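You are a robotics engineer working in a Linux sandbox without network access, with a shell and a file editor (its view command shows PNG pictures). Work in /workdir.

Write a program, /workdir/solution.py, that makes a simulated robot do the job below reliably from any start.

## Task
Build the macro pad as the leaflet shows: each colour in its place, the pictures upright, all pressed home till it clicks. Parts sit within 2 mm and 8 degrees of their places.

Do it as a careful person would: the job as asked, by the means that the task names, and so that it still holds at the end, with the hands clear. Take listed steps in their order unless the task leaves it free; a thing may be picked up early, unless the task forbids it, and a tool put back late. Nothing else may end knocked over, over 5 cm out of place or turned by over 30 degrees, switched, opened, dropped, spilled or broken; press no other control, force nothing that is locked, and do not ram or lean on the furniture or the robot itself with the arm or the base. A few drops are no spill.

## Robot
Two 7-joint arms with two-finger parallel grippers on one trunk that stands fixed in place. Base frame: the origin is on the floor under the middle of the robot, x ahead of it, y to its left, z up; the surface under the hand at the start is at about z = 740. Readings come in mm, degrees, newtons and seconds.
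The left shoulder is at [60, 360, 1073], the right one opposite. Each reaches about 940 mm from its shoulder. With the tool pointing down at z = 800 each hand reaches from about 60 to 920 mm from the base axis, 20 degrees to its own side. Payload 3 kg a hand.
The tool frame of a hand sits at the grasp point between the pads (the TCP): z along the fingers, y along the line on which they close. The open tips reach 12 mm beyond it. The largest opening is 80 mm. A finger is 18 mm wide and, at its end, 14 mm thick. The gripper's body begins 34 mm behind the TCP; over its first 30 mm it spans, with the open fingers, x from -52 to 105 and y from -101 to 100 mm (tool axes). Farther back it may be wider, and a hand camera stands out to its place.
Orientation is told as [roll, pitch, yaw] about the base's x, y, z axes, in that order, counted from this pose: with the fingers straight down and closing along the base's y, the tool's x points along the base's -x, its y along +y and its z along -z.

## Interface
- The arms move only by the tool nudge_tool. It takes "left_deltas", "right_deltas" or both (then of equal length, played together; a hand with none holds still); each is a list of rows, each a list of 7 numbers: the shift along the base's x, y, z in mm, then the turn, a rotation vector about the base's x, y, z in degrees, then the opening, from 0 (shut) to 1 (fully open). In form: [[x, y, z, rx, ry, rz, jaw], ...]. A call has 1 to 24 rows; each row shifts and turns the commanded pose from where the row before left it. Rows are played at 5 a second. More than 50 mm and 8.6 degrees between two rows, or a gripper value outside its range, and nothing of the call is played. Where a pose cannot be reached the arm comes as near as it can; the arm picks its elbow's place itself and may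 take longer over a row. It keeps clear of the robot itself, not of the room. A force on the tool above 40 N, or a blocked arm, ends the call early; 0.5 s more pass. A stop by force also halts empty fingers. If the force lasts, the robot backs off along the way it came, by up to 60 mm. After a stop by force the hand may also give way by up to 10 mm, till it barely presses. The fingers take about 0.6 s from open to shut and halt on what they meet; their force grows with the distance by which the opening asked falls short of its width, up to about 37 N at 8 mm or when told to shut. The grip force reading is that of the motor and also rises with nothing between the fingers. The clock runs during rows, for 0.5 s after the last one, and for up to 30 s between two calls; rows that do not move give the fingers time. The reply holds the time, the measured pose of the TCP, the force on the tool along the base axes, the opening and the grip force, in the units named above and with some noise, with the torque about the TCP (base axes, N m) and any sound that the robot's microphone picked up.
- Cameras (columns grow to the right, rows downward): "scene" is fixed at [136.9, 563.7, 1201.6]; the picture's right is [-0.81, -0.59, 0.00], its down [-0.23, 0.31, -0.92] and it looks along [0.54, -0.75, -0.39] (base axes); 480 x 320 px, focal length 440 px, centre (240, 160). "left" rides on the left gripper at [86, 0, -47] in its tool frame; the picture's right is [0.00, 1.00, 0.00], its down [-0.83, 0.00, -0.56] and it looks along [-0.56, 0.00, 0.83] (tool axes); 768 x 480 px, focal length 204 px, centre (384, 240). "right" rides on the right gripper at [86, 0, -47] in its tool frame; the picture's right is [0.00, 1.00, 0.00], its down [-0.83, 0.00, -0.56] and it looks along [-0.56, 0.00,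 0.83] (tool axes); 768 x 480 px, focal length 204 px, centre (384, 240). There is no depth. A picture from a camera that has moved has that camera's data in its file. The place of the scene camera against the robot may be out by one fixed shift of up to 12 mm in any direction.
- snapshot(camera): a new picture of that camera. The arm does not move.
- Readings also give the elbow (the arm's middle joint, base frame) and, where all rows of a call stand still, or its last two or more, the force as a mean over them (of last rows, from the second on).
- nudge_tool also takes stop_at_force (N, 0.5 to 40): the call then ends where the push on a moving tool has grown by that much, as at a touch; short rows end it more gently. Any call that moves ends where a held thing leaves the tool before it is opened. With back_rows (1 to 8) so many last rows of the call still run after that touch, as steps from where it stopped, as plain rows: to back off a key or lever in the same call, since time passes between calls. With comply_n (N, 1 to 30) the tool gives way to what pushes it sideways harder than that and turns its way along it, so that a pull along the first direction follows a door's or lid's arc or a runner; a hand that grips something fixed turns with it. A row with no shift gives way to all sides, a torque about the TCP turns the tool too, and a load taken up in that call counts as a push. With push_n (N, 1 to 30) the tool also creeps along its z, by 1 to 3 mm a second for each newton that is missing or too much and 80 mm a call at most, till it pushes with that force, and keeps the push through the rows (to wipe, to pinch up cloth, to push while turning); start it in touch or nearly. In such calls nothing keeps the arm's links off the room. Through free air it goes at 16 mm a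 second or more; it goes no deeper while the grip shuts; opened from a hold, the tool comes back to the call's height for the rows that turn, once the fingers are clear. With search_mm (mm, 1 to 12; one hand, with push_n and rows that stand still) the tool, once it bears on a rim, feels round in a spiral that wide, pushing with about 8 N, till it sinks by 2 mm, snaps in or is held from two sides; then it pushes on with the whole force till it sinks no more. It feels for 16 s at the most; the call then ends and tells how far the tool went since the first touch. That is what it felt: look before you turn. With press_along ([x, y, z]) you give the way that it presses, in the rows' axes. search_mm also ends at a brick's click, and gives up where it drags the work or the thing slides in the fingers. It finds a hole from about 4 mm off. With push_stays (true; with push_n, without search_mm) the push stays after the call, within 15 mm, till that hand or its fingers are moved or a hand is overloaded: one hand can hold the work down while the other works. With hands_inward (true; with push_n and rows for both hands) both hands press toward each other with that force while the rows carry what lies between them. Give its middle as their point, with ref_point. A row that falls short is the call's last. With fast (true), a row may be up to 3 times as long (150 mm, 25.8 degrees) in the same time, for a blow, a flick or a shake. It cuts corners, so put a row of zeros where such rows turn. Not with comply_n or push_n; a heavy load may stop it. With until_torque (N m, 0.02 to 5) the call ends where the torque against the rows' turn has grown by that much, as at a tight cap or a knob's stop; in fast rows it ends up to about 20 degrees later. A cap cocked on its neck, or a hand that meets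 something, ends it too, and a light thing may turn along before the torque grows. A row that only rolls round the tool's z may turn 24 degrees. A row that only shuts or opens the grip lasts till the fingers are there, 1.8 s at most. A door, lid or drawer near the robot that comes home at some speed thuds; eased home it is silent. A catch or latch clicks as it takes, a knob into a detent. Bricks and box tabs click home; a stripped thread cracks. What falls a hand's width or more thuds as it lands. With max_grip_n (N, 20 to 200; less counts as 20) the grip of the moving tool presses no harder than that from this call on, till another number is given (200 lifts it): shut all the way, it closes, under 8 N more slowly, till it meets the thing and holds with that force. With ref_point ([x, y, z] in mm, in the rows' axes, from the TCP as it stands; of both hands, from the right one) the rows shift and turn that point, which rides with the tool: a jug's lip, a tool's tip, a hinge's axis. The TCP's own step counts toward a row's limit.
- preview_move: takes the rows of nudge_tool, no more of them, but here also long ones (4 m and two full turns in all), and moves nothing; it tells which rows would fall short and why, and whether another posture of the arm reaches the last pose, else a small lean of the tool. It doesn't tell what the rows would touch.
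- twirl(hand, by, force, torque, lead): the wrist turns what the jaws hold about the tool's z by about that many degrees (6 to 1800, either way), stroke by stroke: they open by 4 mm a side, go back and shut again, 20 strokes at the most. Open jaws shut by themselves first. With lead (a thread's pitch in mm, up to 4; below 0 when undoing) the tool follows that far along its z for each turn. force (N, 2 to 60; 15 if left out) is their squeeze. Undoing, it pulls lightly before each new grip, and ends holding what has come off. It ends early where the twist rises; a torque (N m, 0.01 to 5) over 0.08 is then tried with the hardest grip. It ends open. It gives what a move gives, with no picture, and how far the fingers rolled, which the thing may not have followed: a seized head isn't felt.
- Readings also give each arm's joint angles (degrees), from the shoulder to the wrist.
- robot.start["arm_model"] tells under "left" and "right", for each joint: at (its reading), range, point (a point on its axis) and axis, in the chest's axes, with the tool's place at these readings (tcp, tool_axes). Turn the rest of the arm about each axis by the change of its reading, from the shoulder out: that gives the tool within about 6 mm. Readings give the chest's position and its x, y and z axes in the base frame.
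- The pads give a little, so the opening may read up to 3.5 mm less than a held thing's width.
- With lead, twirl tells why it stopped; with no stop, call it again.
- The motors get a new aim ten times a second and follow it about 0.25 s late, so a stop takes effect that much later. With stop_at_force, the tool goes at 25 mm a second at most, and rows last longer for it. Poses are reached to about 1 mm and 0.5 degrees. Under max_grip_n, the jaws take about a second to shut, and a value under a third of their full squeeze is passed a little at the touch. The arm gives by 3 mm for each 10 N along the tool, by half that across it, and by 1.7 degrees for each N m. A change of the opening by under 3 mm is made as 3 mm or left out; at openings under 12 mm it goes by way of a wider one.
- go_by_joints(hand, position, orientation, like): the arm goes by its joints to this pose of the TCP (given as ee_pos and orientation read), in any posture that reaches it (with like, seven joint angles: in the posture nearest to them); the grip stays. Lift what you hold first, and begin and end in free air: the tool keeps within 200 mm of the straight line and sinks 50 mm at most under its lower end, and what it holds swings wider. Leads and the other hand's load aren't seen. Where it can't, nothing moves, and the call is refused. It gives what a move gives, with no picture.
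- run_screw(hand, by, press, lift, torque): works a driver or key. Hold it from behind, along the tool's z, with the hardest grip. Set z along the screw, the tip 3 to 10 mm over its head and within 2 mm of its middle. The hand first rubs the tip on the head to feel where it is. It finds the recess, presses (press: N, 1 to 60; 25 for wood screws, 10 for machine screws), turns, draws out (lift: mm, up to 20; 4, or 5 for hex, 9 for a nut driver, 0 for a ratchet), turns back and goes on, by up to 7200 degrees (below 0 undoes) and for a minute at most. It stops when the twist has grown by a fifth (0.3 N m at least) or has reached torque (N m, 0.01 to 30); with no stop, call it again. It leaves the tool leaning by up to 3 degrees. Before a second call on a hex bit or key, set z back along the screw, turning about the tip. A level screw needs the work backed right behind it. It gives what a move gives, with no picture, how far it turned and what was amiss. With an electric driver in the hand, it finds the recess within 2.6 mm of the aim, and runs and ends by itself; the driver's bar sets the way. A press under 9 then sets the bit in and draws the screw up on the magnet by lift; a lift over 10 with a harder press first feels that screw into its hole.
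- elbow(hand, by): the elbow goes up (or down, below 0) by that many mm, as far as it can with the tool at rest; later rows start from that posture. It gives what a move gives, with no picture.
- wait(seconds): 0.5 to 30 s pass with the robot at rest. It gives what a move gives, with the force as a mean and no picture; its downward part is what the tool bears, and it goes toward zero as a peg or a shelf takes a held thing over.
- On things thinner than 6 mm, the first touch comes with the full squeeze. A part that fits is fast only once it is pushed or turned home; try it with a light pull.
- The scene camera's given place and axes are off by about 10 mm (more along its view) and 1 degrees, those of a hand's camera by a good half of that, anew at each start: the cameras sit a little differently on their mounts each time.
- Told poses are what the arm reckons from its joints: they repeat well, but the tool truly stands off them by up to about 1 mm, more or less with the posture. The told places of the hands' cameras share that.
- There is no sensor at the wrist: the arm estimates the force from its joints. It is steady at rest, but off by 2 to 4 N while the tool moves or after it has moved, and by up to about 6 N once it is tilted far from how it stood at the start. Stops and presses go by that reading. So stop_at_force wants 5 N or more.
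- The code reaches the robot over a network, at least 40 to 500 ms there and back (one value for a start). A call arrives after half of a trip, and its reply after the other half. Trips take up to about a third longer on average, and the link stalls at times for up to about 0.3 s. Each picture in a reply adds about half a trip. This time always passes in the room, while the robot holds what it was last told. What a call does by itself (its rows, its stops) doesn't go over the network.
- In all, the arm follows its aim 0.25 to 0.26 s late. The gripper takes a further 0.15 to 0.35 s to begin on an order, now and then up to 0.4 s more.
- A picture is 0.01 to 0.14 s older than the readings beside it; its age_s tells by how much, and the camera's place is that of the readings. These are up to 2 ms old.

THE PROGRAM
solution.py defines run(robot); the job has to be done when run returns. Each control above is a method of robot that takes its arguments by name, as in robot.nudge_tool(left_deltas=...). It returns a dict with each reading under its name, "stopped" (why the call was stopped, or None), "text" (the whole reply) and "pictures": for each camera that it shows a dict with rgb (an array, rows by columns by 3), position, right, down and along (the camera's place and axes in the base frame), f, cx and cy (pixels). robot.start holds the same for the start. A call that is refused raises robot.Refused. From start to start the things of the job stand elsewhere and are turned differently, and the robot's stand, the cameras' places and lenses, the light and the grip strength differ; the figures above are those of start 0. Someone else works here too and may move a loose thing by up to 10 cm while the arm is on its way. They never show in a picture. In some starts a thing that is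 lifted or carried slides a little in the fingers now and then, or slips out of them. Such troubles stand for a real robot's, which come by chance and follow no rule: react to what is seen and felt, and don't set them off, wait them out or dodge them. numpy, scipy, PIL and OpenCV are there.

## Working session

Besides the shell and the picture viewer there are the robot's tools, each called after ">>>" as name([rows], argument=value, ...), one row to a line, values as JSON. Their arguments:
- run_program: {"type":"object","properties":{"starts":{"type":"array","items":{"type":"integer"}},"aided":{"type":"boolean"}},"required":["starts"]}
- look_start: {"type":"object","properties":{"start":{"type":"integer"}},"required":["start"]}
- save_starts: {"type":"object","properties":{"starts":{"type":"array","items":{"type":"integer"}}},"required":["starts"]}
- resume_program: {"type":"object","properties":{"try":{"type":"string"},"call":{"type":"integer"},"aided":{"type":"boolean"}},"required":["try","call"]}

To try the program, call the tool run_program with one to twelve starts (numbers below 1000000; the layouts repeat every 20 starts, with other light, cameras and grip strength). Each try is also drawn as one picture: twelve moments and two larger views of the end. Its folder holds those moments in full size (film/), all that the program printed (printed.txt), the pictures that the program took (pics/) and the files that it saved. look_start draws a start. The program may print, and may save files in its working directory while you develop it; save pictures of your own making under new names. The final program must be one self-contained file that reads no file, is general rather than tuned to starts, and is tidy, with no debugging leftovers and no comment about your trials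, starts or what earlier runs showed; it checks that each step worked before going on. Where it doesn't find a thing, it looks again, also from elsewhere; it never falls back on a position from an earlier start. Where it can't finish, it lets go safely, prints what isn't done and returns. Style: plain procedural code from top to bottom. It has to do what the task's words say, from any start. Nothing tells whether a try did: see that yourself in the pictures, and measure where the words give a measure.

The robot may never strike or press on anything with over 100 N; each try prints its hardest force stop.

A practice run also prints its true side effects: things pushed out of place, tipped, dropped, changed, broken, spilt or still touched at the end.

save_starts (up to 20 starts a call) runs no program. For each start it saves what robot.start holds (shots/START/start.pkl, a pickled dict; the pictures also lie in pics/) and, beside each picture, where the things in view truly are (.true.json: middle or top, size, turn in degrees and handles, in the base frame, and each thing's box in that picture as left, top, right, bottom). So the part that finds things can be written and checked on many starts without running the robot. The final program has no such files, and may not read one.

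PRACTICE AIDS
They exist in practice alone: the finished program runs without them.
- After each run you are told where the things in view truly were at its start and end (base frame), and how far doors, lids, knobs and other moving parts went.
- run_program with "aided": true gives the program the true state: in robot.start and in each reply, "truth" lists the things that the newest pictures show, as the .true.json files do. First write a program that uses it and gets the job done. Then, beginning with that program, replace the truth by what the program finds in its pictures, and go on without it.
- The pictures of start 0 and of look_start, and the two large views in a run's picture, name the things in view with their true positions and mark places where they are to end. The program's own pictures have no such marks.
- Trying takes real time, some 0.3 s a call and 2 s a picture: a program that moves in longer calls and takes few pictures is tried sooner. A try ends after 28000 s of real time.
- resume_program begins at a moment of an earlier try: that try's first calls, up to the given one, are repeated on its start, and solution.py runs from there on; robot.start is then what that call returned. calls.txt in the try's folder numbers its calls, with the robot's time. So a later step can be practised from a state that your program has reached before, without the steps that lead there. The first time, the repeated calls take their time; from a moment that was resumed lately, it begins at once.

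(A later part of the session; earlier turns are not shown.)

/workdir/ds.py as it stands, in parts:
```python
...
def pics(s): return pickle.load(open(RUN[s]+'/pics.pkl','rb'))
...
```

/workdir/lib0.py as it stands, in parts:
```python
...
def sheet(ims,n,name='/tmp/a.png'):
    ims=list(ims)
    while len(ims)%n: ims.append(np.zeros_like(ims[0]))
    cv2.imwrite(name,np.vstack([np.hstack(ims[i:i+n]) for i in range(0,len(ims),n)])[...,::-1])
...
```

```bash
cd /workdir && ls && cat base1.py && cat solution.py
```

```text
__pycache__
base1.py
cal0.py
cal1.py
crop.py
dev
ds.py
lib0.py
mv0.py
ov.py
pics
runs
shots
show_truth.py
solution.py
start0
t1.py
t2.py
vis.py
import numpy as np, pickle
from types import SimpleNamespace
from scipy.spatial.transform import Rotation
SIDE={'left':1,'right':-1}
DOWN=np.diag([-1.,1,-1,1])
def shift(x=0,y=0,z=0):
    T=np.eye(4); T[:3,3]=x,y,z; return T
def turn(roll=0,pitch=0,yaw=0):
    T=np.eye(4); T[:3,:3]=Rotation.from_euler('xyz',[roll,pitch,yaw],degrees=True).as_matrix(); return T
def hand_pose(p,roll=0,pitch=0,yaw=0): return shift(*p)@turn(roll,pitch,yaw)@DOWN
def tool(job,hand): return hand_pose(job.reply[hand+'_ee_pos'],*job.reply[hand+'_orientation'])
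def bearing(hand,p): return np.degrees(np.arctan2(p[1]-360*SIDE[hand],p[0]-60))
def angles(hand,T):
    r,p,y=Rotation.from_matrix((T@DOWN)[:3,:3]).as_euler('xyz',degrees=True)
    mid=bearing(hand,T[:3,3])-45*SIDE[hand]
    return np.array([r,p,mid+(y-mid+180)%360-180])
def rows_to(hand,A,B,jaw,step=40):
    a,b=angles(hand,A),angles(hand,B)
    n=int(max(np.linalg.norm(B[:3,3]-A[:3,3])/step,np.abs(b-a).sum()/8.3))+1
    R=Rotation.from_euler('xyz',np.linspace(a,b,n+1),degrees=True)
    w=(R[1:]*R[:-1].inv()).as_rotvec(degrees=True)
    return [[*map(float,(B[:3,3]-A[:3,3])/n),*map(float,v),jaw/80] for v in w]
def move(job,hand,*goals,jaw=None,step=40,still=1,**k):
    if jaw is not None: job.jaw[hand]=jaw
    rows=[];A=tool(job,hand)
    for B in goals:
        rows+=rows_to(hand,A,B,job.jaw[hand],step);A=B
    rows+=[[0]*6+[job.jaw[hand]/80]]*still
    for i in range(0,len(rows),24):
        job.reply=job.robot.nudge_tool(**{hand+'_deltas':rows[i:i+24]},**k)
        if job.reply['stopped']: print('stopped',job.reply['stopped']); return False
    return True
def settle(job,hand,T,tol=.35,n=3):
    for i in range(n):
        E=np.linalg.inv(T)@tool(job,hand)
        if np.linalg.norm(E[:3,3])<tol and Rotation.from_matrix(E[:3,:3]).magnitude()<.008: break
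        move(job,hand,T,still=2)
def snap(job,hand,tag=''):
    r=job.robot.snapshot(camera=hand); pic=r['pictures'][hand]
    pic.update(tag=tag,hand=hand,state={k:v for k,v in job.reply.items() if k not in('pictures','text','arm_model','truth')},truth=r.get('truth'))
    job.pics.append(pic)
    for t in r.get('truth') or []: job.truth[t['name']]=t
    return pic
def new_job(robot):
    return SimpleNamespace(robot=robot,reply=robot.start,jaw={h:min(80,robot.start[h+'_gripper_width']) for h in SIDE},pics=[],truth={t['name']:t for t in robot.start.get('truth') or []})
def dump(job): pickle.dump(job.pics,open('pics.pkl','wb'))
def state(job,h):
    r=job.reply
    extra=[l for l in r['text'].split('\n') if not l.startswith(('time','left_','right_','chest','left joints','right joints','stops so far'))]
    return f"t={r['time']} p={r[h+'_ee_pos']} o={r[h+'_orientation']} F={r[h+'_contact_force']} w={r[h+'_gripper_width']} g={r[h+'_finger_force']} {'STOP ' if r['stopped'] else ''}{[e[:170] for e in extra] or ''}"
import sys
sys.path.insert(0,'/workdir')
from base1 import *
def view(P,pitch,yaw,q): return hand_pose(P,0,pitch,yaw)@shift(*(-np.array(q,float)))
def stretch(hand,T):
    S=np.array([60,360*SIDE[hand],1073]); z=T[:3,2]; f=T[:3,3]-S; f[2]=0; f/=np.linalg.norm(f); f[2]=-.45
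    u=f-z*(f@z); u/=np.linalg.norm(u)
    return np.linalg.norm(T[:3,3]-207*z-88*u-S)
def clamp(hand,T):
    d=T[:2,3]-[60,360*SIDE[hand]]; d/=np.linalg.norm(d)
    while stretch(hand,T)>700: T=shift(*(-3*d))@T
    return T
def run(robot):
    job=new_job(robot)
    park={h:hand_pose((400,450*SIDE[h],1000)) for h in SIDE}
    move(job,'left',park['left'])
    for hand in ('right','left'):
        s=SIDE[hand]
        move(job,hand,hand_pose((600,40*s,960)),jaw=80,still=2); snap(job,hand,'over')
        b=np.array(job.truth['macro pad base']['centre']); P=np.array([b[0],b[1]-46,757.5]); az=bearing(hand,P)
        for yaw,pitch,q in [(0,-15,(20,0,130)),(0,0,(20,45,60)),(0,0,(60,-45,60)),(90,-20,(0,0,75)),(90,0,(80,-45*s,55)),(90,0,(0,45*s,55)),(90,30,(40,0,80)),(170,25,(40,0,130)),(170,0,(80,45,55)),(170,0,(0,-45,55))]:
            T=clamp(hand,view(P,pitch,az-s*yaw,q)); move(job,hand,T,still=3); snap(job,hand,'cal')
        for dx,dy in ((-90,90),(110,90),(110,270),(-90,270)):
            move(job,hand,clamp(hand,hand_pose((b[0]+dx,b[1]-20+s*dy,925),0,15,180)@shift(-86,0,47)),still=2); snap(job,hand,'survey')
        for name,t in sorted(job.truth.items(),key=lambda kv:kv[1]['centre'][1]*s):
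            c=np.array(job.truth[name]['centre'])
            if not any(k in name for k in('switch','keycap','knob','circuit','macro pad base')): continue
            if (c[1]>0)!=(hand=='left') and 'base' not in name: continue
            big=name in('circuit board','switch plate','macro pad base')
            for q in [(70,45),(70,-45),(0,0)]:
                z=825 if big else 803
                T=clamp(hand,view([c[0],c[1],z],0,180,(*q,0)))
                T[0,3]=min(T[0,3],b[0]+120)
                move(job,hand,T,jaw=40,still=2); snap(job,hand,name)
        T=tool(job,hand); move(job,hand,shift(-60,0,120)@T,park[hand])
    dump(job)
```

```bash
cd /workdir && cat vis.py && cat t1.py t2.py ov.py ds.py lib0.py
```

```text
from functools import lru_cache
from types import SimpleNamespace
import cv2
import numpy as np
from scipy.ndimage import gaussian_filter
from scipy.spatial.transform import Rotation
from base1 import shift, turn
from numpy.linalg import inv, norm

PALETTE = {
    'red': (1.12, .42, .37), 'yellow': (1.3, 1.05, .38), 'blue': (.42, .56, .95),
    'green': (.48, .83, .51), 'white': (1.38, 1.32, 1.25), 'purple': (.77, .54, .95),
    'orange': (1.36, .72, .31), 'teal': (.35, .85, .82), 'pink': (1.32, .76, .89),
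    'black': (.37, .36, .36), 'steel': (1.6, 1.57, 1.57), 'brass': (1.5, 1.14, .44),
    'slate': (.5, .49, .57), 'laminate': (.37, .67, .47), 'grey': (1.05, 1.05, 1.05),
    'wood': (1.34, 1.13, .86),
}
SYMBOLS = {
    'play': [(-2.9, 4.4), (-2.9, -4.4), (4.4, 0)],
    'camera': [(-5.1, 2.3), (-5.1, -2.3), (-4.5, -2.9), (1.3, -2.9), (1.9, -2.3), (1.9, -.5), (5.3, -3),
               (5.3, 3), (1.9, .5), (1.9, 2.3), (1.3, 2.9), (-4.5, 2.9)],
    'bell': [(0, 4.6), (-1.8, 3.8), (-2.6, 1.6), (-4.5, -2.6), (-.6, -2.6), (-1.1, -3.7), (0, -4.7),
             (1.1, -3.7), (.6, -2.6), (4.5, -2.6), (2.6, 1.6), (1.8, 3.8)],
    'microphone': [(0, 5.1), (-1.4, 4.5), (-2, 3.1), (-2, .1), (-.7, -1.6), (-.7, -3.9), (-3.1, -3.9), (-3.1, -5.4),
                   (3.1, -5.4), (3.1, -3.9), (.7, -3.9), (.7, -1.6), (2, .1), (2, 3.1), (1.4, 4.5)],
    'heart': [(0, 2.9), (-1.2, 4), (-3, 4.1), (-4.6, 2.7), (-4.5, .6), (0, -4.7), (4.5, .6), (4.6, 2.7), (3, 4.1), (1.2, 4)],
    'flash': [(1.9, 5.7), (-4, -.9), (-.7, -.9), (-1.9, -5.7), (4, 1.15), (.7, 1.15)],
}
KEYS = [(-46, 15), (-16, 15), (14, 15), (-46, -15), (-16, -15), (14, -15)]
POSTS = [(-64, 21), (-64, -21), (65, 12), (65, -12)]
KNOB_AT = (46, 0)
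SHAPE = dict(pin=1.9,rb=6.0,rc=6.95,zc=-4.,zd=-1.,rd=7.8,re=7.25,ze=3.,rf=5.5,zf=5.5,rq=3.3,
             cb=9.,cm=8.9,cz=0.5,ct=7.15,kr=10.7,kR=11.4,kz=5.)
rng = np.random.default_rng(0)

def apply(T, points):
    return np.asarray(points, float) @ T[:3, :3].T + T[:3, 3]

def polygon(radius, sides=4, at=(0, 0), stretch=(0, 0)):
    a = (np.arange(sides) + .5) * 2 * np.pi / sides
    ring = np.c_[np.cos(a), np.sin(a)]
    return ring * radius / np.cos(np.pi / sides) + np.sign(ring) * stretch + at

def solid(profile, sides=4, at=(0, 0), stretch=(0, 0)):
    return SimpleNamespace(profile=profile, sides=sides, at=at, stretch=stretch)

def slab(length, width, low, high, colour):
    r = width / 2
    return solid([(0, low, colour), (r, low, colour), (r, high, colour), (0, high, None)], stretch=(length / 2 - r, 0))

def drawing(kind, symbol):
    S=SimpleNamespace(**SHAPE)
    if kind == 'switch':
        return [solid([(0, -6, 'black'), (S.rb, -6, 'black'), (S.rc, S.zc, 'black'), (S.rc, S.zd, 'body'), (S.rd, S.zd, 'body'),
                       (S.re, S.ze, 'body'), (S.rf, S.zf, 'body'), (S.rq, S.zf, 'black'), (0, S.zf, None)]),
                solid([(0, -9, 'black'), (1, -9, 'black'), (S.pin, -8, 'black'), (S.pin, -6, None)], 10),
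                solid([(.6, S.zf, 'body'), (.6, 9, 'body'), (0, 9, None)], stretch=(1.4, 0)),
                solid([(.6, S.zf, 'body'), (.6, 9, 'body'), (0, 9, None)], stretch=(0, 1.4))], []
    if kind == 'cap':
        ink = 'black' if symbol in ('heart', 'bell') else 'white'
        return [solid([(0, 0, 'body'), (2.3, 0, 'body'), (2.3, -3.5, 'body'), (8, -3.5, 'body'), (8, -5.5, 'body'),
                       (S.cb, -5.5, 'body'), (S.cm, S.cz, 'body'), (S.ct, 5.5, 'body'), (0, 5.5, None)])], [(SYMBOLS[symbol], 5.5, ink)]
    if kind == 'knob':
        return [solid([(0, 0, 'black'), (3.2, 0, 'black'), (3.2, -8.5, 'body'), (S.kr, -8.5, 'knurl'), (S.kr, S.kz, 'body'), (S.kR, S.kz, 'body'),
                       (S.kR, 8.5, 'body'), (0, 8.5, None)], 24)], []

def inside(solids, points):
    hit = np.zeros(points.shape[:-1], bool)
    for s in solids:
        outline = np.array([p[:2] for p in s.profile], float)
        outline = np.vstack([(0, outline[0, 1]), outline, (0, outline[-1, 1])])
        low = outline[:, 1].min() - .2
        mask = np.zeros((int(np.ptp(outline[:, 1]) * 10) + 6, int(outline[:, 0].max() * 10) + 4), np.uint8)
        cv2.fillPoly(mask, [np.round((outline - (0, low)) * 10).astype(np.int32)], 1)
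        x, y = (np.abs(points[..., i] - s.at[i]) - s.stretch[i] for i in (0, 1))
        r = np.maximum(x, y) if s.sides == 4 else np.hypot(x, y)
        hit |= mask[np.clip((points[..., 2] - low) * 10 + .5, 0, mask.shape[0] - 1).astype(int),
                    np.clip(r * 10 + .5, 0, mask.shape[1] - 1).astype(int)] > 0
    return hit

def direction_bin(d):
    rise = np.arctan2(d[..., 2], np.hypot(d[..., 0], d[..., 1])) / np.pi + .5
    heading = np.arctan2(d[..., 1], d[..., 0]) / (2 * np.pi) + .5
    return np.minimum(rise * 18, 17).astype(int) * 24 + np.minimum(heading * 24, 23).astype(int)

def unit(v):
    return v / np.maximum(norm(v, axis=-1, keepdims=True), 1e-9)

@lru_cache(None)
def model(kind, symbol=None):
    solids, decals = drawing(kind, symbol)
    faces, edges = [], []
    for s in solids:
        rings = [np.c_[polygon(r, s.sides, s.at, s.stretch), np.full(s.sides, z)] for r, z, _ in s.profile]
        below = None
        for a, b, (_, _, colour) in zip(rings, rings[1:], s.profile):
            a2, b2 = np.roll(a, -1, 0), np.roll(b, -1, 0)
            normal = unit(np.cross(b2 - a, b - a2))
            for k in range(s.sides):
                faces.append((a[k], a2[k], b[k], b2[k], normal[k], colour))
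                edges.append((a[k], b[k], normal[k], normal[k - 1], colour == 'knurl' and .3))
                if below:
                    edges.append((a[k], a2[k], normal[k], below[0][k], colour != below[1]))
            below = normal, colour
    up = np.array([0, 0, 1.])
    for outline, z, _ in decals:
        ring = np.c_[outline, np.full(len(outline), z)]
        edges += [(a, b, up, up, 1) for a, b in zip(ring, np.roll(ring, -1, 0))]
    rise, heading = np.meshgrid(((np.arange(18) + .5) / 18 - .5) * np.pi, ((np.arange(24) + .5) / 24 - .5) * 2 * np.pi, indexing='ij')
    views = np.stack([np.cos(rise) * np.cos(heading), np.cos(rise) * np.sin(heading), np.sin(rise)], -1).reshape(-1, 3)
    areas = np.array([norm(np.cross(f[3] - f[0], f[2] - f[1])) / 2 for f in faces])
    edges = [e for e in edges if e[4] or e[2] @ e[3] < .999]
    lengths = np.array([norm(e[1] - e[0]) for e in edges])
    points, normals, tangents, colours, weights = [], [], [], [], []
    for i in range(1600):
        t = (i // 2 * .6180339887) % 1
        sizes = lengths if i % 2 else areas
        ends = np.cumsum(sizes)
        k = np.searchsorted(ends, t * ends[-1], 'right')
        u = (ends[k] - t * ends[-1]) / sizes[k]
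        if i % 2:
            a, b, n1, n2, mark = edges[k]
            p, n, tangent, colour = a + u * (b - a), unit(n1 + n2), unit(b - a), None
            seen = (views @ n1 > 0) * 1 + (views @ n2 > 0)
            crease = max(mark, .5 * (n1 @ n2 < .95))
            w = np.choose(seen, [0, 1, crease]) * norm(np.cross(views, tangent), axis=1) * ends[-1] * EDGE
        else:
            a, a2, b, b2, n, colour = faces[k]
            w1, w2 = norm(a2 - a), norm(b2 - b)
            v = u if abs(w1 - w2) < 1e-6 else (np.sqrt(w1 ** 2 + u * (w2 ** 2 - w1 ** 2)) - w1) / (w2 - w1)
            h = (i // 2 * .7548776662) % 1
            p, tangent = (1 - v) * (a + h * (a2 - a)) + v * (b + h * (b2 - b)), np.zeros(3)
            for outline, z, ink in decals:
                if abs(p[2] - z) < .01 and cv2.pointPolygonTest(np.float32(outline), tuple(p[:2]), False) > 0:
                    colour = ink
            w = np.maximum(views @ n, 0) * ends[-1]
        points.append(p), normals.append(n), tangents.append(tangent), colours.append(colour), weights.append(w)
    points, weights = np.array(points), np.array(weights).T
    starts = (points + .15 * np.array(normals)).astype(np.float32)
    for reach in (0, .4, .8, 1.5, 2.5, 4, 6, 8, 11):
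        weights[inside(solids, starts + reach * views[:, None].astype(np.float32))] = 0
    names = sorted({c for c in colours if c})
    corners = np.array([p for f in faces for p in f[:4]])
    return SimpleNamespace(points=np.float32(points), tangents=np.float32(tangents), weights=np.float32(weights), colours=names,
                           layers=np.array([8 + names.index(c) if c else -1 for c in colours]),
                           corners=np.unique(corners.round(3), axis=0), radius=norm(corners, axis=1).max())
EDGE = 2.5

def project(view, points):
    q = (np.asarray(points) - view.pose[:3, 3]) @ view.pose[:3, :3]
    return q[..., :2] / np.maximum(q[..., 2:], 1) * view.focal + view.centre

def colour_bin(rgb):
    r, g, b = np.moveaxis(np.log(np.maximum(rgb, 0) + .06), -1, 0)
    cell = np.stack([(r - g) / .04 + 32, (b - g) / .04 + 40, (r + g + b) / .36 + 22])
    return np.ravel_multi_index(cell.astype(int), (70, 64, 30), mode='clip')

def colour_density(bins):
    counts = np.bincount(bins.ravel(), minlength=70 * 64 * 30).reshape(70, 64, 30)
    return gaussian_filter(np.float32(counts / bins.size), (.8, .8, .8), truncate=3).ravel()

@lru_cache(None)
def paint_density(colour):
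    n = 40000
    shade = np.exp(rng.triangular(-.85, -.05, .35, (n, 1)))
    tint = rng.normal(1, .015, (n, 3))
    paint = np.array(PALETTE[colour])
    sheen = rng.exponential(.04, (n, 1)) - .04 * paint.min()
    rgb = np.sqrt(np.maximum((shade * paint * tint) ** 2 + sheen * shade ** 2, 0)) + rng.normal(0, .015, (n, 3))
    return colour_density(colour_bin(rgb))

def window(view, centre, radius):
    ball = centre + radius * unit(np.array([(x, y, z) for x in (-1, 0, 1) for y in (-1, 0, 1) for z in (-1, 0, 1)], float))
    uv = project(view, ball)
    u0, v0 = np.clip(uv.min(0), 0, view.limit - 8).astype(int)
    u1, v1 = np.clip(uv.max(0), (u0 + 8, v0 + 8), view.limit).astype(int)
    rgb = view.image[v0:v1, u0:u1]
    bins = colour_bin(rgb)
    logs = cv2.GaussianBlur(np.log(rgb + .15), (0, 0), .5)
    du, dv = cv2.Scharr(logs, -1, 1, 0) / 32, cv2.Scharr(logs, -1, 0, 1) / 32
    edges = []
    for a in np.arange(8) * np.pi / 8:
        across = ((dv * np.cos(a) - du * np.sin(a)) ** 2).mean(2)
        along = ((du * np.cos(a) + dv * np.sin(a)) ** 2).mean(2)
        edges.append(np.log((across + G0 ** 2) / (1.5 * along + G0 ** 2)).clip(0) / 2 - .25)
    lens = np.array([[view.focal, 0, view.centre[0] - u0 + 1], [0, view.focal, view.centre[1] - v0 + 1], [0, 0, 1]])
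    return SimpleNamespace(eye=view.pose[:3, 3], matrix=lens @ inv(view.pose)[:3], bins=bins, edges=edges,
                           usual=colour_density(bins)[bins] + 2e-5,
                           scale=view.focal / ((centre - view.pose[:3, 3]) @ view.pose[:3, 2]))
G0=.015
def evidence(win, colour):
    odds = .85 * paint_density(colour)[win.bins] / win.usual + .15
    return np.log(odds).clip(0, 1) if colour == 'steel' else np.log(odds).clip(None, 1.5)

def layer_stack(win, colours, blur):
    layers = [np.float32(a) for a in win.edges + [evidence(win, c) for c in colours]]
    if blur:
        size = 2 * int(blur * win.scale * .7 + .5) + 1
        layers[:8] = [cv2.dilate(a, np.ones((size, size))) for a in layers[:8]]
        layers = [cv2.GaussianBlur(a, (0, 0), blur * win.scale) for a in layers]
    return np.vstack([np.pad(a, 1) for a in layers])

def scores(shape, wins, stacks, seeds, poses, count):
    points, total = shape.points[:count], 0
    homogeneous = np.float32(np.c_[points, np.ones(count)].T)
    for win, stack in zip(wins, stacks):
        eye = np.float32(np.einsum('sji,sj->si', seeds[:, :3, :3], win.eye - seeds[:, :3, 3]))
        weight = shape.weights[direction_bin(eye[:, None] - points), np.arange(count)]
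        M = np.float32(win.matrix @ seeds)
        q, t = M @ homogeneous, M[:, :, :3] @ shape.tangents[:count].T
        angle = np.arctan2(t[:, 1] * q[:, 2] - q[:, 1] * t[:, 2], t[:, 0] * q[:, 2] - q[:, 0] * t[:, 2])
        layer = np.where(shape.layers[:count] < 0, np.round(angle * (8 / np.pi)) % 8, shape.layers[:count])
        q = np.float32(win.matrix @ poses) @ homogeneous
        depth, height = np.maximum(q[:, :, 2], 1), win.bins.shape[0] + 2
        u, v = q[:, :, 0] / depth, np.clip(q[:, :, 1] / depth, 0, height - 1) + np.float32(layer * height)[:, None]
        found = cv2.remap(stack, u.reshape(-1, count), v.reshape(-1, count), cv2.INTER_LINEAR).reshape(u.shape)
        total = total + (found @ weight[:, :, None])[..., 0]
    return total * 2 / count / len(wins)

def nudged(poses, steps):
    out = np.broadcast_to(poses, steps.shape[:-1] + (4, 4)).copy()
    turns = Rotation.from_rotvec(steps[..., 3:].reshape(-1, 3), degrees=True).as_matrix()
    out[..., :3, :3] = turns.reshape(steps.shape[:-1] + (3, 3)) @ out[..., :3, :3]
    out[..., :3, 3] += steps[..., :3]
    return out

def climb(shape, wins, stacks, seeds, spread, rounds, tries, count):
    cover = np.tile(np.diag(np.square(spread) + 1e-12), (len(seeds), 1, 1))
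    share = np.log(tries // 4 + .5) - np.log(np.arange(1, tries // 4 + 1))
    share /= share.sum()
    for _ in range(rounds):
        steps = rng.normal(size=(len(seeds), tries // 2, 6)) @ np.linalg.cholesky(cover).transpose(0, 2, 1)
        steps = np.concatenate([steps, -steps], 1)
        order = np.argsort(-scores(shape, wins, stacks, seeds, nudged(seeds[:, None], steps), count), 1)
        best = np.take_along_axis(steps, order[:, :tries // 4, None], 1)
        seeds = nudged(seeds, share @ best)
        cover = .4 * cover + .6 * np.einsum('k,ski,skj->sij', share, best, best)
    merit = scores(shape, wins, stacks, seeds, seeds[:, None], count)[:, 0]
    order = np.argsort(-merit)
    return seeds[order], merit[order]

def stacks_for(part, wins, blur):
    colours = [part.colour if c in ('body', 'knurl') else c for c in part.shape.colours]
    return [layer_stack(w, colours, blur) for w in wins]

RESTING = {'switch': (0, 31, 74, 98, 124, 140), 'cap': (0, 92, 112, 180), 'knob': (0, 85, 180)}
LEVELS = (740, 748, 755, 763, 771)

@lru_cache(None)
def attitudes(kind, resting):
    spins = {'switch': 90, 'cap': 360, 'knob': 1}[kind]
    if resting:
        return np.array([turn(yaw=a) @ turn(pitch=tilt) @ turn(yaw=spin) for tilt in RESTING[kind]
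                         for a in range(0, 360 if tilt % 180 else spins, 10) for spin in range(0, spins if tilt % 180 else 1, 90)])
    rings = [(tilt, round(20 * np.sin(np.radians(tilt)))) for tilt in range(18, 180, 18)]
    return np.array([turn(yaw=360 * k / n) @ turn(pitch=tilt) @ turn(yaw=spin)
                     for tilt, n in rings for k in range(n) for spin in range(0, spins, 18)])

def middles(part, wins, near):
    g = np.arange(-12, 12.1, 1)
    z, x, y = np.meshgrid(np.arange(740, 790.), near[0] + g, near[1] + g, indexing='ij')
    grid = np.stack([x, y, z, np.ones_like(z)], -1).reshape(len(z), -1, 4)
    total = 0
    for win in wins:
        e = cv2.GaussianBlur(np.float32(evidence(win, part.colour).clip(0)), (0, 0), 5 * win.scale)
        q = grid @ win.matrix.T
        total = total + cv2.remap(e, np.float32(q[..., :2] / q[..., 2:] - 1), None, cv2.INTER_LINEAR)
    return grid[np.arange(len(grid)), total.argmax(1), :3], total.max() / len(wins)

def distinct(poses, n):
    keep = []
    for T in poses:
        if all(norm(T[:3, 3] - K[:3, 3]) > 2 or np.trace(T[:3, :3].T @ K[:3, :3]) < 2.9 for K in keep):
            keep.append(T)
        if len(keep) == n:
            break
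    return np.array(keep)

def find_pose(part, wins, centres):
    shape, found = part.shape, []
    coarse, medium, fine = (stacks_for(part, wins, blur) for blur in (1, .4, 0))
    for resting in (True, False):
        seeds = attitudes(part.kind, resting)
        heights = np.add.outer(LEVELS, -(seeds[:, 2, :3] @ shape.corners.T).min(1))
        seeds = np.tile(seeds, (len(LEVELS), 1, 1))
        seeds[:, :3, 3] = centres[np.int32(heights.ravel() - 739.5)]
        free = np.array([1, 1, 1, not resting, not resting, 1]) * [1, 1, 1, 5, 5, 5]
        seeds, _ = climb(shape, wins, coarse, seeds, free, 0, 4, 160)
        seeds, _ = climb(shape, wins, coarse, seeds[:120], free * 1.5, 4, 16, 300)
        seeds, _ = climb(shape, wins, medium, distinct(seeds, 20), free * .8, 6, 24, 500)
        seeds = distinct(seeds, 3)
        if part.kind == 'cap':
            seeds = np.concatenate([seeds @ turn(yaw=a) for a in (0, 90, 180, 270)])
        seeds, _ = climb(shape, wins, fine, seeds, free * .5, 5, 32, 800)
        seeds, merit = climb(shape, wins, fine, seeds[:2], free * .25, 10, 48, 1600)
        found.append((seeds[0], merit[0]))
    return found
import sys,time
from ds import *
from vis import *
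import vis
W=pickle.load(open('dev/white.pkl','rb'))
def mkview(p,s):
    return SimpleNamespace(pose=p['pose'],focal=p['f'],centre=np.array([p['cx']-.5,p['cy']-.5]),image=np.float32(p['rgb']/W[s,p['hand']]),limit=np.array([768,400]))
def mkpart(n):
    w=n.split(); kind={'switch':'switch','keycap':'cap','knob':'knob'}[w[-1]]
    sym=w[1] if kind=='cap' else None
    return SimpleNamespace(name=n,kind=kind,colour='steel' if kind=='knob' else w[0],symbol=sym,shape=model(kind,sym))
small=lambda n: any(k in n for k in('switch','keycap','knob')) and 'plate' not in n
def cases():
    out=[]
    for s in range(22,42):
        P=views(s); G={}
        for p in P:
            if small(p['tag']): G.setdefault(p['tag'],[]).append(p)
        for n,V in G.items():
            V=V[:3]; t=V[-1]['T'].get(n)
            if t and all(v['T'].get(n,{}).get('centre')==t['centre'] for v in V):
                vs=[]
                for v in V:
                    w=mkview(v,s); uv=project(w,np.array(t['centre'])); u0=int(max(0,uv[0]-130)); v0=int(max(0,uv[1]-130))
                    w.image=w.image[v0:v0+260,u0:u0+260].astype(np.float16); w.centre=w.centre-(u0,v0); w.limit=np.minimum(w.limit-(u0,v0),w.image.shape[1::-1]); vs.append(w)
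                out.append((s,n,t,vs))
    return out
if __name__=='__main__':
    C=cases(); pickle.dump(C,open('dev/cases.pkl','wb')); print(len(C))
import sys,time,os
os.environ['OMP_NUM_THREADS']='1';os.environ['OPENBLAS_NUM_THREADS']='1'
from t1 import *
cv2.setNumThreads(1)
np.set_printoptions(suppress=True)
C=pickle.load(open('dev/cases.pkl','rb'))
def f32(vs): return [SimpleNamespace(**{**vars(v),'image':np.float32(v.image)}) for v in vs]
def one(i,use=(0,1,2)):
    s,n,t,vs=C[i]; vs=f32([vs[k] for k in use]); part=mkpart(n); c=np.array(t['centre']); near=c+np.random.default_rng(i).normal(0,2,3); near[2]=755
    t0=time.time()
    wins=[window(v,near,34) for v in vs]
    m,q=middles(part,wins,near); F=find_pose(part,wins,m); T,merit=F[0] if F[0][1]+25>F[1][1] else F[1]
    return i,T,merit,(F[0][1],F[1][1]),time.time()-t0
def report(R,verbose=True):
    E={}
    for i,T,merit,m,dt in R:
        s,n,t,vs=C[i]; c=np.array(t['centre']); tilt=np.degrees(np.arccos(np.clip(T[2,2],-1,1))); yaw=np.degrees(np.arctan2(T[1,0],T[0,0]))
        k=n.split()[-1]; per=90 if k=='switch' else 180 if 'flash' in n else 360
        dy=0 if k=='knob' or t['tilt']>45 else (yaw-t['yaw']+per/2)%per-per/2
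        e=np.r_[T[:3,3]-c,tilt-t['tilt'],dy]; E.setdefault(k,[]).append(e)
        if verbose and (m[1]>m[0]+15 or norm(e[:3])>2 or abs(e[3])>6 or abs(dy)>5): print(i,s,n,t['tilt'],e.round(1),'merit %.0f'%merit,np.round(m))
    for k,e in E.items(): e=np.array(e); print(k,len(e),'med',np.median(e,0).round(2),'mad',(1.48*np.median(abs(e-np.median(e,0)),0)).round(2))
    print('time',np.mean([r[4] for r in R]))
if __name__=='__main__':
    from multiprocessing import Pool
    t0=time.time()
    for n in {c[1] for c in C}: mkpart(n)
    print('models',time.time()-t0)
    use=tuple(map(int,sys.argv[1])) if len(sys.argv)>1 else (0,1,2)
    with Pool(2) as p: R=p.starmap(one,[(i,use) for i in range(len(C))])
    pickle.dump(R,open('dev/res.pkl','wb')); report(R)
from t2 import *
from lib0 import sheet
def overlay(v,shape,T,c,half=17,size=200,gain=150):
    o=v.pose[:3,3]; a=c-o; D=norm(a); a=a/D
    r=np.cross(a,[0,0,1]) if abs(a[2])<.97 else -v.pose[:3,0]
    r=unit(r-a*(r@a)); d=np.cross(a,r); g=(np.arange(size)-size/2+.5)*2*half/size
    im=cv2.remap(np.float32(v.image),np.float32(project(v,c+g[None,:,None]*r+g[:,None,None]*d)),None,cv2.INTER_CUBIC)
    im=np.clip(im*gain,0,255).astype(np.uint8)
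    if T is not None:
        eye=apply(inv(T),o); w=shape.weights[direction_bin(eye-shape.points),np.arange(len(shape.points))]
        m=(shape.layers<0)&(w>0); Q=apply(T,shape.points[m])-o; Q=Q/(Q@a)[:,None]*D
        for u,vv in np.c_[Q@r,Q@d]*size/2/half+size/2:
            if 0<=u<size and 0<=vv<size: im[int(vv),int(u)]=(0,255,255)
    return im
if __name__=='__main__':
    R={r[0]:r for r in pickle.load(open('dev/res.pkl','rb'))}; ims=[]
    for i in map(int,sys.argv[1:]):
        s,n,t,vs=C[i]
        for v in vs:
            im=overlay(v,mkpart(n).shape,R[i][1],np.array(t['centre'])); cv2.putText(im,f"{i} {t['tilt']}",(2,12),0,.45,(255,255,255)); ims.append(im)
    sheet(ims,9)
import pickle,glob,numpy as np
RUN={s:glob.glob(f'/workdir/runs/01[23]_start{s}')[0] for s in range(22,42)}
def pics(s): return pickle.load(open(RUN[s]+'/pics.pkl','rb'))
import cv2
from base1 import shift,turn,hand_pose
def views(s):
    from cal1 import told
    cal=pickle.load(open('/workdir/dev/cal.pkl','rb')); P=pics(s)
    for p in P:
        off,c=cal[s,p['hand']]; p['pose']=off@told(p)@c
        p['position']=p['pose'][:3,3]; p['right'],p['down'],p['along']=p['pose'][:3,:3].T
        p['T']={t['name']:t for t in p['truth']}
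    return P
def face(p,T,hx,hy,s):
    from lib0 import proj
    gx=(np.arange(int(2*hx*s))+.5)/s-hx; gy=hy-(np.arange(int(2*hy*s))+.5)/s
    Q=T[:3,3]+gx[None,:,None]*T[:3,0]+gy[:,None,None]*T[:3,1]
    uv=(proj(p,Q)-.5).astype(np.float32); im=cv2.remap(p['rgb'],uv,None,cv2.INTER_CUBIC).astype(np.float32)
    ok=(uv[...,0]>2)&(uv[...,0]<765)&(uv[...,1]>2)&(uv[...,1]<300)&((Q-p['position'])@p['along']>10)
    return im,ok
import numpy as np, json, pickle
from scipy.spatial.transform import Rotation as Rot
R0=np.diag([-1.,1,-1])
def tool_R(rpy): return Rot.from_euler('xyz',rpy,degrees=True).as_matrix()@R0
def ray(pic,u,v):
    d=np.array(pic['along'])+np.array(pic['right'])*(u-pic['cx'])/pic['f']+np.array(pic['down'])*(v-pic['cy'])/pic['f']
    return np.array(pic['position']),d
def on_z(pic,u,v,z):
    o,d=ray(pic,u,v); return o+d*(z-o[2])/d[2]
def proj(pic,P):
    q=np.array(P,float)-np.array(pic['position']); z=q@np.array(pic['along'])
    return np.stack([pic['cx']+pic['f']*(q@np.array(pic['right']))/z,pic['cy']+pic['f']*(q@np.array(pic['down']))/z],-1)
def tri(obs):
    A=np.zeros((3,3));b=np.zeros(3)
    for pic,u,v in obs:
        o,d=ray(pic,u,v); d=d/np.linalg.norm(d); M=np.eye(3)-np.outer(d,d); A+=M;b+=M@o
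    return np.linalg.solve(A,b)
import cv2
def load(run): 
    import glob
    return pickle.load(open(glob.glob(f'/workdir/runs/{run:03d}_*/pics.pkl')[0],'rb'))
def crop(pic,P,half=14,size=380):
    """virtual camera looking straight at P, upright"""
    o=np.array(pic['position']); a=np.array(P,float)-o; D=np.linalg.norm(a); a/=D
    r=np.cross(a,[0,0,1]) if abs(a[2])<.97 else -np.array(pic['right'])
    r=r-a*(r@a); r/=np.linalg.norm(r); d=np.cross(a,r)
    g=(np.arange(size)-size/2+.5)*2*half/size
    Q=np.array(P,float)+g[None,:,None]*r+g[:,None,None]*d
    uv=(proj(pic,Q)-.5).astype(np.float32)
    return cv2.remap(pic['rgb'],uv[...,0],uv[...,1],cv2.INTER_CUBIC)
def sheet(ims,n,name='/tmp/a.png'):
    ims=list(ims)
    while len(ims)%n: ims.append(np.zeros_like(ims[0]))
    cv2.imwrite(name,np.vstack([np.hstack(ims[i:i+n]) for i in range(0,len(ims),n)])[...,::-1])
def ortho(pic,c,z,hx,hy,s=6):
    """top view: right=-y, down=-x"""
    ys=c[1]+hy-(np.arange(int(2*hy*s))+.5)/s; xs=c[0]+hx-(np.arange(int(2*hx*s))+.5)/s
    Q=np.stack(np.broadcast_arrays(xs[:,None],ys[None,:],z),-1)
    uv=(proj(pic,Q)-.5).astype(np.float32)
    return cv2.remap(pic['rgb'],uv[...,0],uv[...,1],cv2.INTER_CUBIC)
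```

```bash
cd /workdir && cat cal1.py && cat show_truth.py && ls runs && ls dev && cat start0/pics/000_scene.true.json 2>/dev/null | head -50; ls shots | head -30
```

```text
from ds import *
from base1 import *
import cv2
from scipy.optimize import least_squares
np.set_printoptions(precision=2,suppress=True,linewidth=170)
def told(p):
    T=np.eye(4); T[:3,:3]=np.c_[p['right'],p['down'],p['along']]; T[:3,3]=p['position']; return T
def apply(T,P): return P@T[:3,:3].T+T[:3,3]
def proj(p,C,P):
    q=(P-C[:3,3])@C[:3,:3]; return q[...,:2]/q[...,2:]*p['f']+[p['cx']-.5,p['cy']-.5]
def top(p,C,c,half,s):
    g=np.arange(-half,half+1e-6,1/s)
    Q=np.stack(np.broadcast_arrays(c[0]+g[:,None],c[1]+g[None,:],c[2]),-1)
    return cv2.remap(p['rgb'],proj(p,C,Q).astype(np.float32),None,cv2.INTER_CUBIC).astype(np.float32),Q
def ring(p,C,c,half,s,sizes=(1,)):
    best=(None,-1)
    im,Q=top(p,C,c,half+20,s)
    o=im[...,0]-im[...,2]
    for k in sizes:
        n=int(15*k*s); g=np.arange(-n,n+1)/s; r=np.hypot(g[:,None],g[None,:])
        t=np.clip((1.5*k-abs(r-11.65*k))*s+.5,0,1).astype(np.float32)
        R=cv2.matchTemplate(o,t,cv2.TM_CCOEFF_NORMED); i,j=np.unravel_index(R.argmax(),R.shape)
        if R.max()>best[1]: best=Q[i+n,j+n],R.max()
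    return best
def corr(x):
    T=np.eye(4);T[:3,3]=x[:3];T[:3,:3]=Rotation.from_rotvec(x[3:6],degrees=True).as_matrix();return T
if __name__=='__main__':
  out={}
  for s in range(22,42):
    P=pics(s); b=[t for t in P[0]['truth'] if t['name']=='macro pad base'][0]['centre']; c0=np.array([b[0],b[1]-46,760])
    for h in('right','left'):
        V=[p for p in P if p['hand']==h and p['tag']=='cal']
        A=[p for p in P if p['hand']==h]
        Ts=[hand_pose(p['state'][h+'_ee_pos'],*p['state'][h+'_orientation']) for p in A]
        M=np.vstack([np.c_[T[:3,:3],np.eye(3)[:,:2]] for T in Ts]); y=np.concatenate([p['position']-T[:3,3] for p,T in zip(A,Ts)])
        m=np.linalg.lstsq(M,y,rcond=None)[0]; off=shift(-m[3],-m[4])
        x=np.r_[np.zeros(6),c0]
        for half,sc,sizes in((35,2,1.07**np.arange(-4,6)),(1,10,(1,))):
            obs=[]
            for p in V:
                C=off@told(p)@corr(x); q,score=ring(p,C,x[6:9],half,sc,sizes)
                if score>.5: obs.append((p,proj(p,C,q),np.linalg.norm(q-C[:3,3])/p['f'],score))
            def res(x): return np.concatenate([(proj(p,off@told(p)@corr(x),x[6:9])-uv)*k for p,uv,k,_ in obs])
            r=least_squares(res,x,loss='soft_l1',f_scale=.3); x=r.x
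        print(s,h[0],len(obs),'min score %.2f'%min(o[3] for o in obs),'rms %.2f'%np.sqrt(np.mean(r.fun**2)),x[:6],x[6:9]-c0,m,V[0]['f'])
        out[s,h]=(off,corr(x))
  pickle.dump(out,open('dev/cal.pkl','wb'))
import json,glob,sys
for s in range(20):
    d={}
    for f in glob.glob(f'shots/{s}/pics/*.true.json'):
        for t in json.load(open(f))['things']: d[t['name']]=t
    print('== start',s,len(d))
    for n,t in sorted(d.items(), key=lambda kv: kv[0].split()[-1]+kv[0]):
        print('  %-28s'%n,[int(v) for v in t['centre']],t['size'],t['yaw'],t['tilt'],t['foot_top_z'], {k:v for k,v in t.items() if k not in('name','centre','size','yaw','tilt','foot_top_z','box')} or '')
002_start2
003_start0
004_start0
005_start0
006_start0
007_start0
008_start0
009_start0
010_start0
011_start20
011_start21
012_start22
012_start23
012_start24
012_start25
012_start26
012_start27
012_start28
012_start29
012_start30
012_start31
012_start32
012_start33
013_start34
013_start35
013_start36
013_start37
013_start38
013_start39
013_start40
013_start41
cal.pkl
cases.pkl
faces.pkl
flat.pkl
res.pkl
white.pkl
0
1
10
11
12
13
14
15
16
17
18
19
2
3
4
5
6
7
8
9
```

View /workdir/start0/pics/000_scene.png

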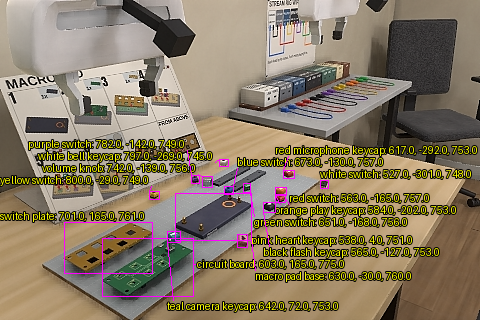

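```bash
cd /workdir && cat > t3.py <<'E'
from ds import *
for s in range(22,42):
    P=pics(s); d={}
    for p in P:
        for t in p['truth']: d.setdefault(t['name'],t)
    b=d['macro pad base']['centre']
    out=[]
    for n,t in d.items():
        if any(k in n for k in('switch','keycap','knob')) and 'plate' not in n and (t['tilt']>4):
            out.append(f"{n.split()[-1][:3]} {int(t['tilt'])}@{int(t['centre'][0])},{int(t['centre'][1])},{int(t['foot_top_z'][0])}")
    xs=[t['centre'] for n,t in d.items() if any(k in n for k in('switch','keycap','knob')) and 'plate' not in n]
    xs=np.array(xs)
    print(s%20,b[:2],len(xs),xs.min(0)[:2],xs.max(0)[:2],out)
E
python3 t3.py
```

```text
2 [680.0, -80.0] 13 [ 598. -343.] [847. 133.] ['kno 85@831,133,735']
3 [680.0, 20.0] 13 [ 576. -237.] [826. 122.] ['swi 98@723,-235,747']
4 [580.0, 20.0] 13 [ 476. -240.] [739. 181.] ['swi 140@739,-20,736']
5 [580.0, 20.0] 13 [ 478. -233.] [754. 166.] ['swi 98@754,-123,739']
6 [630.0, -30.0] 13 [ 528. -292.] [804. 123.] ['swi 98@781,-120,739', 'swi 31@530,-247,736']
7 [580.0, -80.0] 13 [ 470. -337.] [748.  63.] ['key 180@470,-118,740', 'swi 31@675,-183,744']
8 [580.0, 20.0] 13 [ 475. -244.] [738.  97.] ['swi 98@479,-25,739']
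9 [580.0, -30.0] 13 [ 482. -266.] [748.  55.] ['key 32@490,-259,740', 'key 36@491,55,740', 'key 19@482,-170,740', 'key 40@488,-120,740']
10 [630.0, -80.0] 13 [ 507. -339.] [764.   9.] ['swi 31@507,-42,736']
11 [630.0, 120.0] 13 [ 528. -144.] [796. 235.] ['swi 98@528,-1,739']
12 [680.0, 70.0] 13 [ 574. -185.] [849. 132.] ['swi 124@574,-108,736', 'key 40@587,-67,740', 'swi 98@838,21,739']
13 [680.0, 20.0] 13 [ 590. -237.] [845.  54.] ['key 37@590,54,740']
14 [580.0, 20.0] 13 [ 477. -241.] [729. 153.] []
15 [580.0, 20.0] 13 [ 480. -236.] [751.  80.] ['swi 74@486,-164,738']
16 [630.0, 20.0] 13 [ 525. -241.] [804. 158.] ['kno 85@784,158,735', 'key 30@533,-44,740', 'key 43@537,-225,740']
17 [630.0, 70.0] 13 [ 525. -195.] [793. 231.] ['swi 140@525,-2,736']
18 [630.0, 20.0] 13 [ 530. -230.] [780. 163.] ['key 24@536,-121,740', 'key 21@532,-219,740']
19 [580.0, 20.0] 13 [ 476. -242.] [743. 111.] ['kno 85@731,-98,735', 'key 29@488,111,740']
0 [630.0, -30.0] 13 [ 527. -301.] [800.  72.] ['swi 98@651,-168,747', 'swi 140@527,-301,736', 'key 27@538,4,740']
1 [680.0, 20.0] 13 [ 575. -239.] [827. -21.] ['key 27@822,-226,740', 'swi 98@752,-190,747']
```

```bash
cd /workdir && cat > t4.py <<'E'
from ds import *
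import json
from lib0 import *
S=set()
ims=[]
for s in range(22,42):
    P=pics(s); d={}
    for p in P:
        for t in p['truth']: d.setdefault(t['name'],t)
    S.add(tuple(sorted(d)))
    if s in (22,23): print({k:v for k,v in d.items() if 'leaf' in k or 'mat' in k or 'shirt' in k})
    p=[p for p in P if p['tag']=='over'][0]
    ims.append(cv2.resize(p['rgb'],None,fx=.5,fy=.5,interpolation=cv2.INTER_AREA))
for x in S: print(x)
sheet(ims,4)
E
python3 t4.py
```

```text
{}
{}
('black flash keycap', 'blue switch', 'circuit board', 'green switch', 'grey project board', 'macro pad base', 'orange play keycap', 'pink heart keycap', 'purple switch', 'red microphone keycap', 'red switch', 'switch plate', 'teal camera keycap', 'volume knob', 'white bell keycap', 'white switch', 'yellow switch')
('black flash keycap', 'blue switch', 'circuit board', 'green switch', 'grey project board', 'macro pad base', 'macro pad leaflet', 'orange play keycap', 'pink heart keycap', 'purple switch', 'red microphone keycap', 'red switch', 'switch plate', 'teal camera keycap', 'volume knob', 'white bell keycap', 'white switch', 'yellow switch')
```

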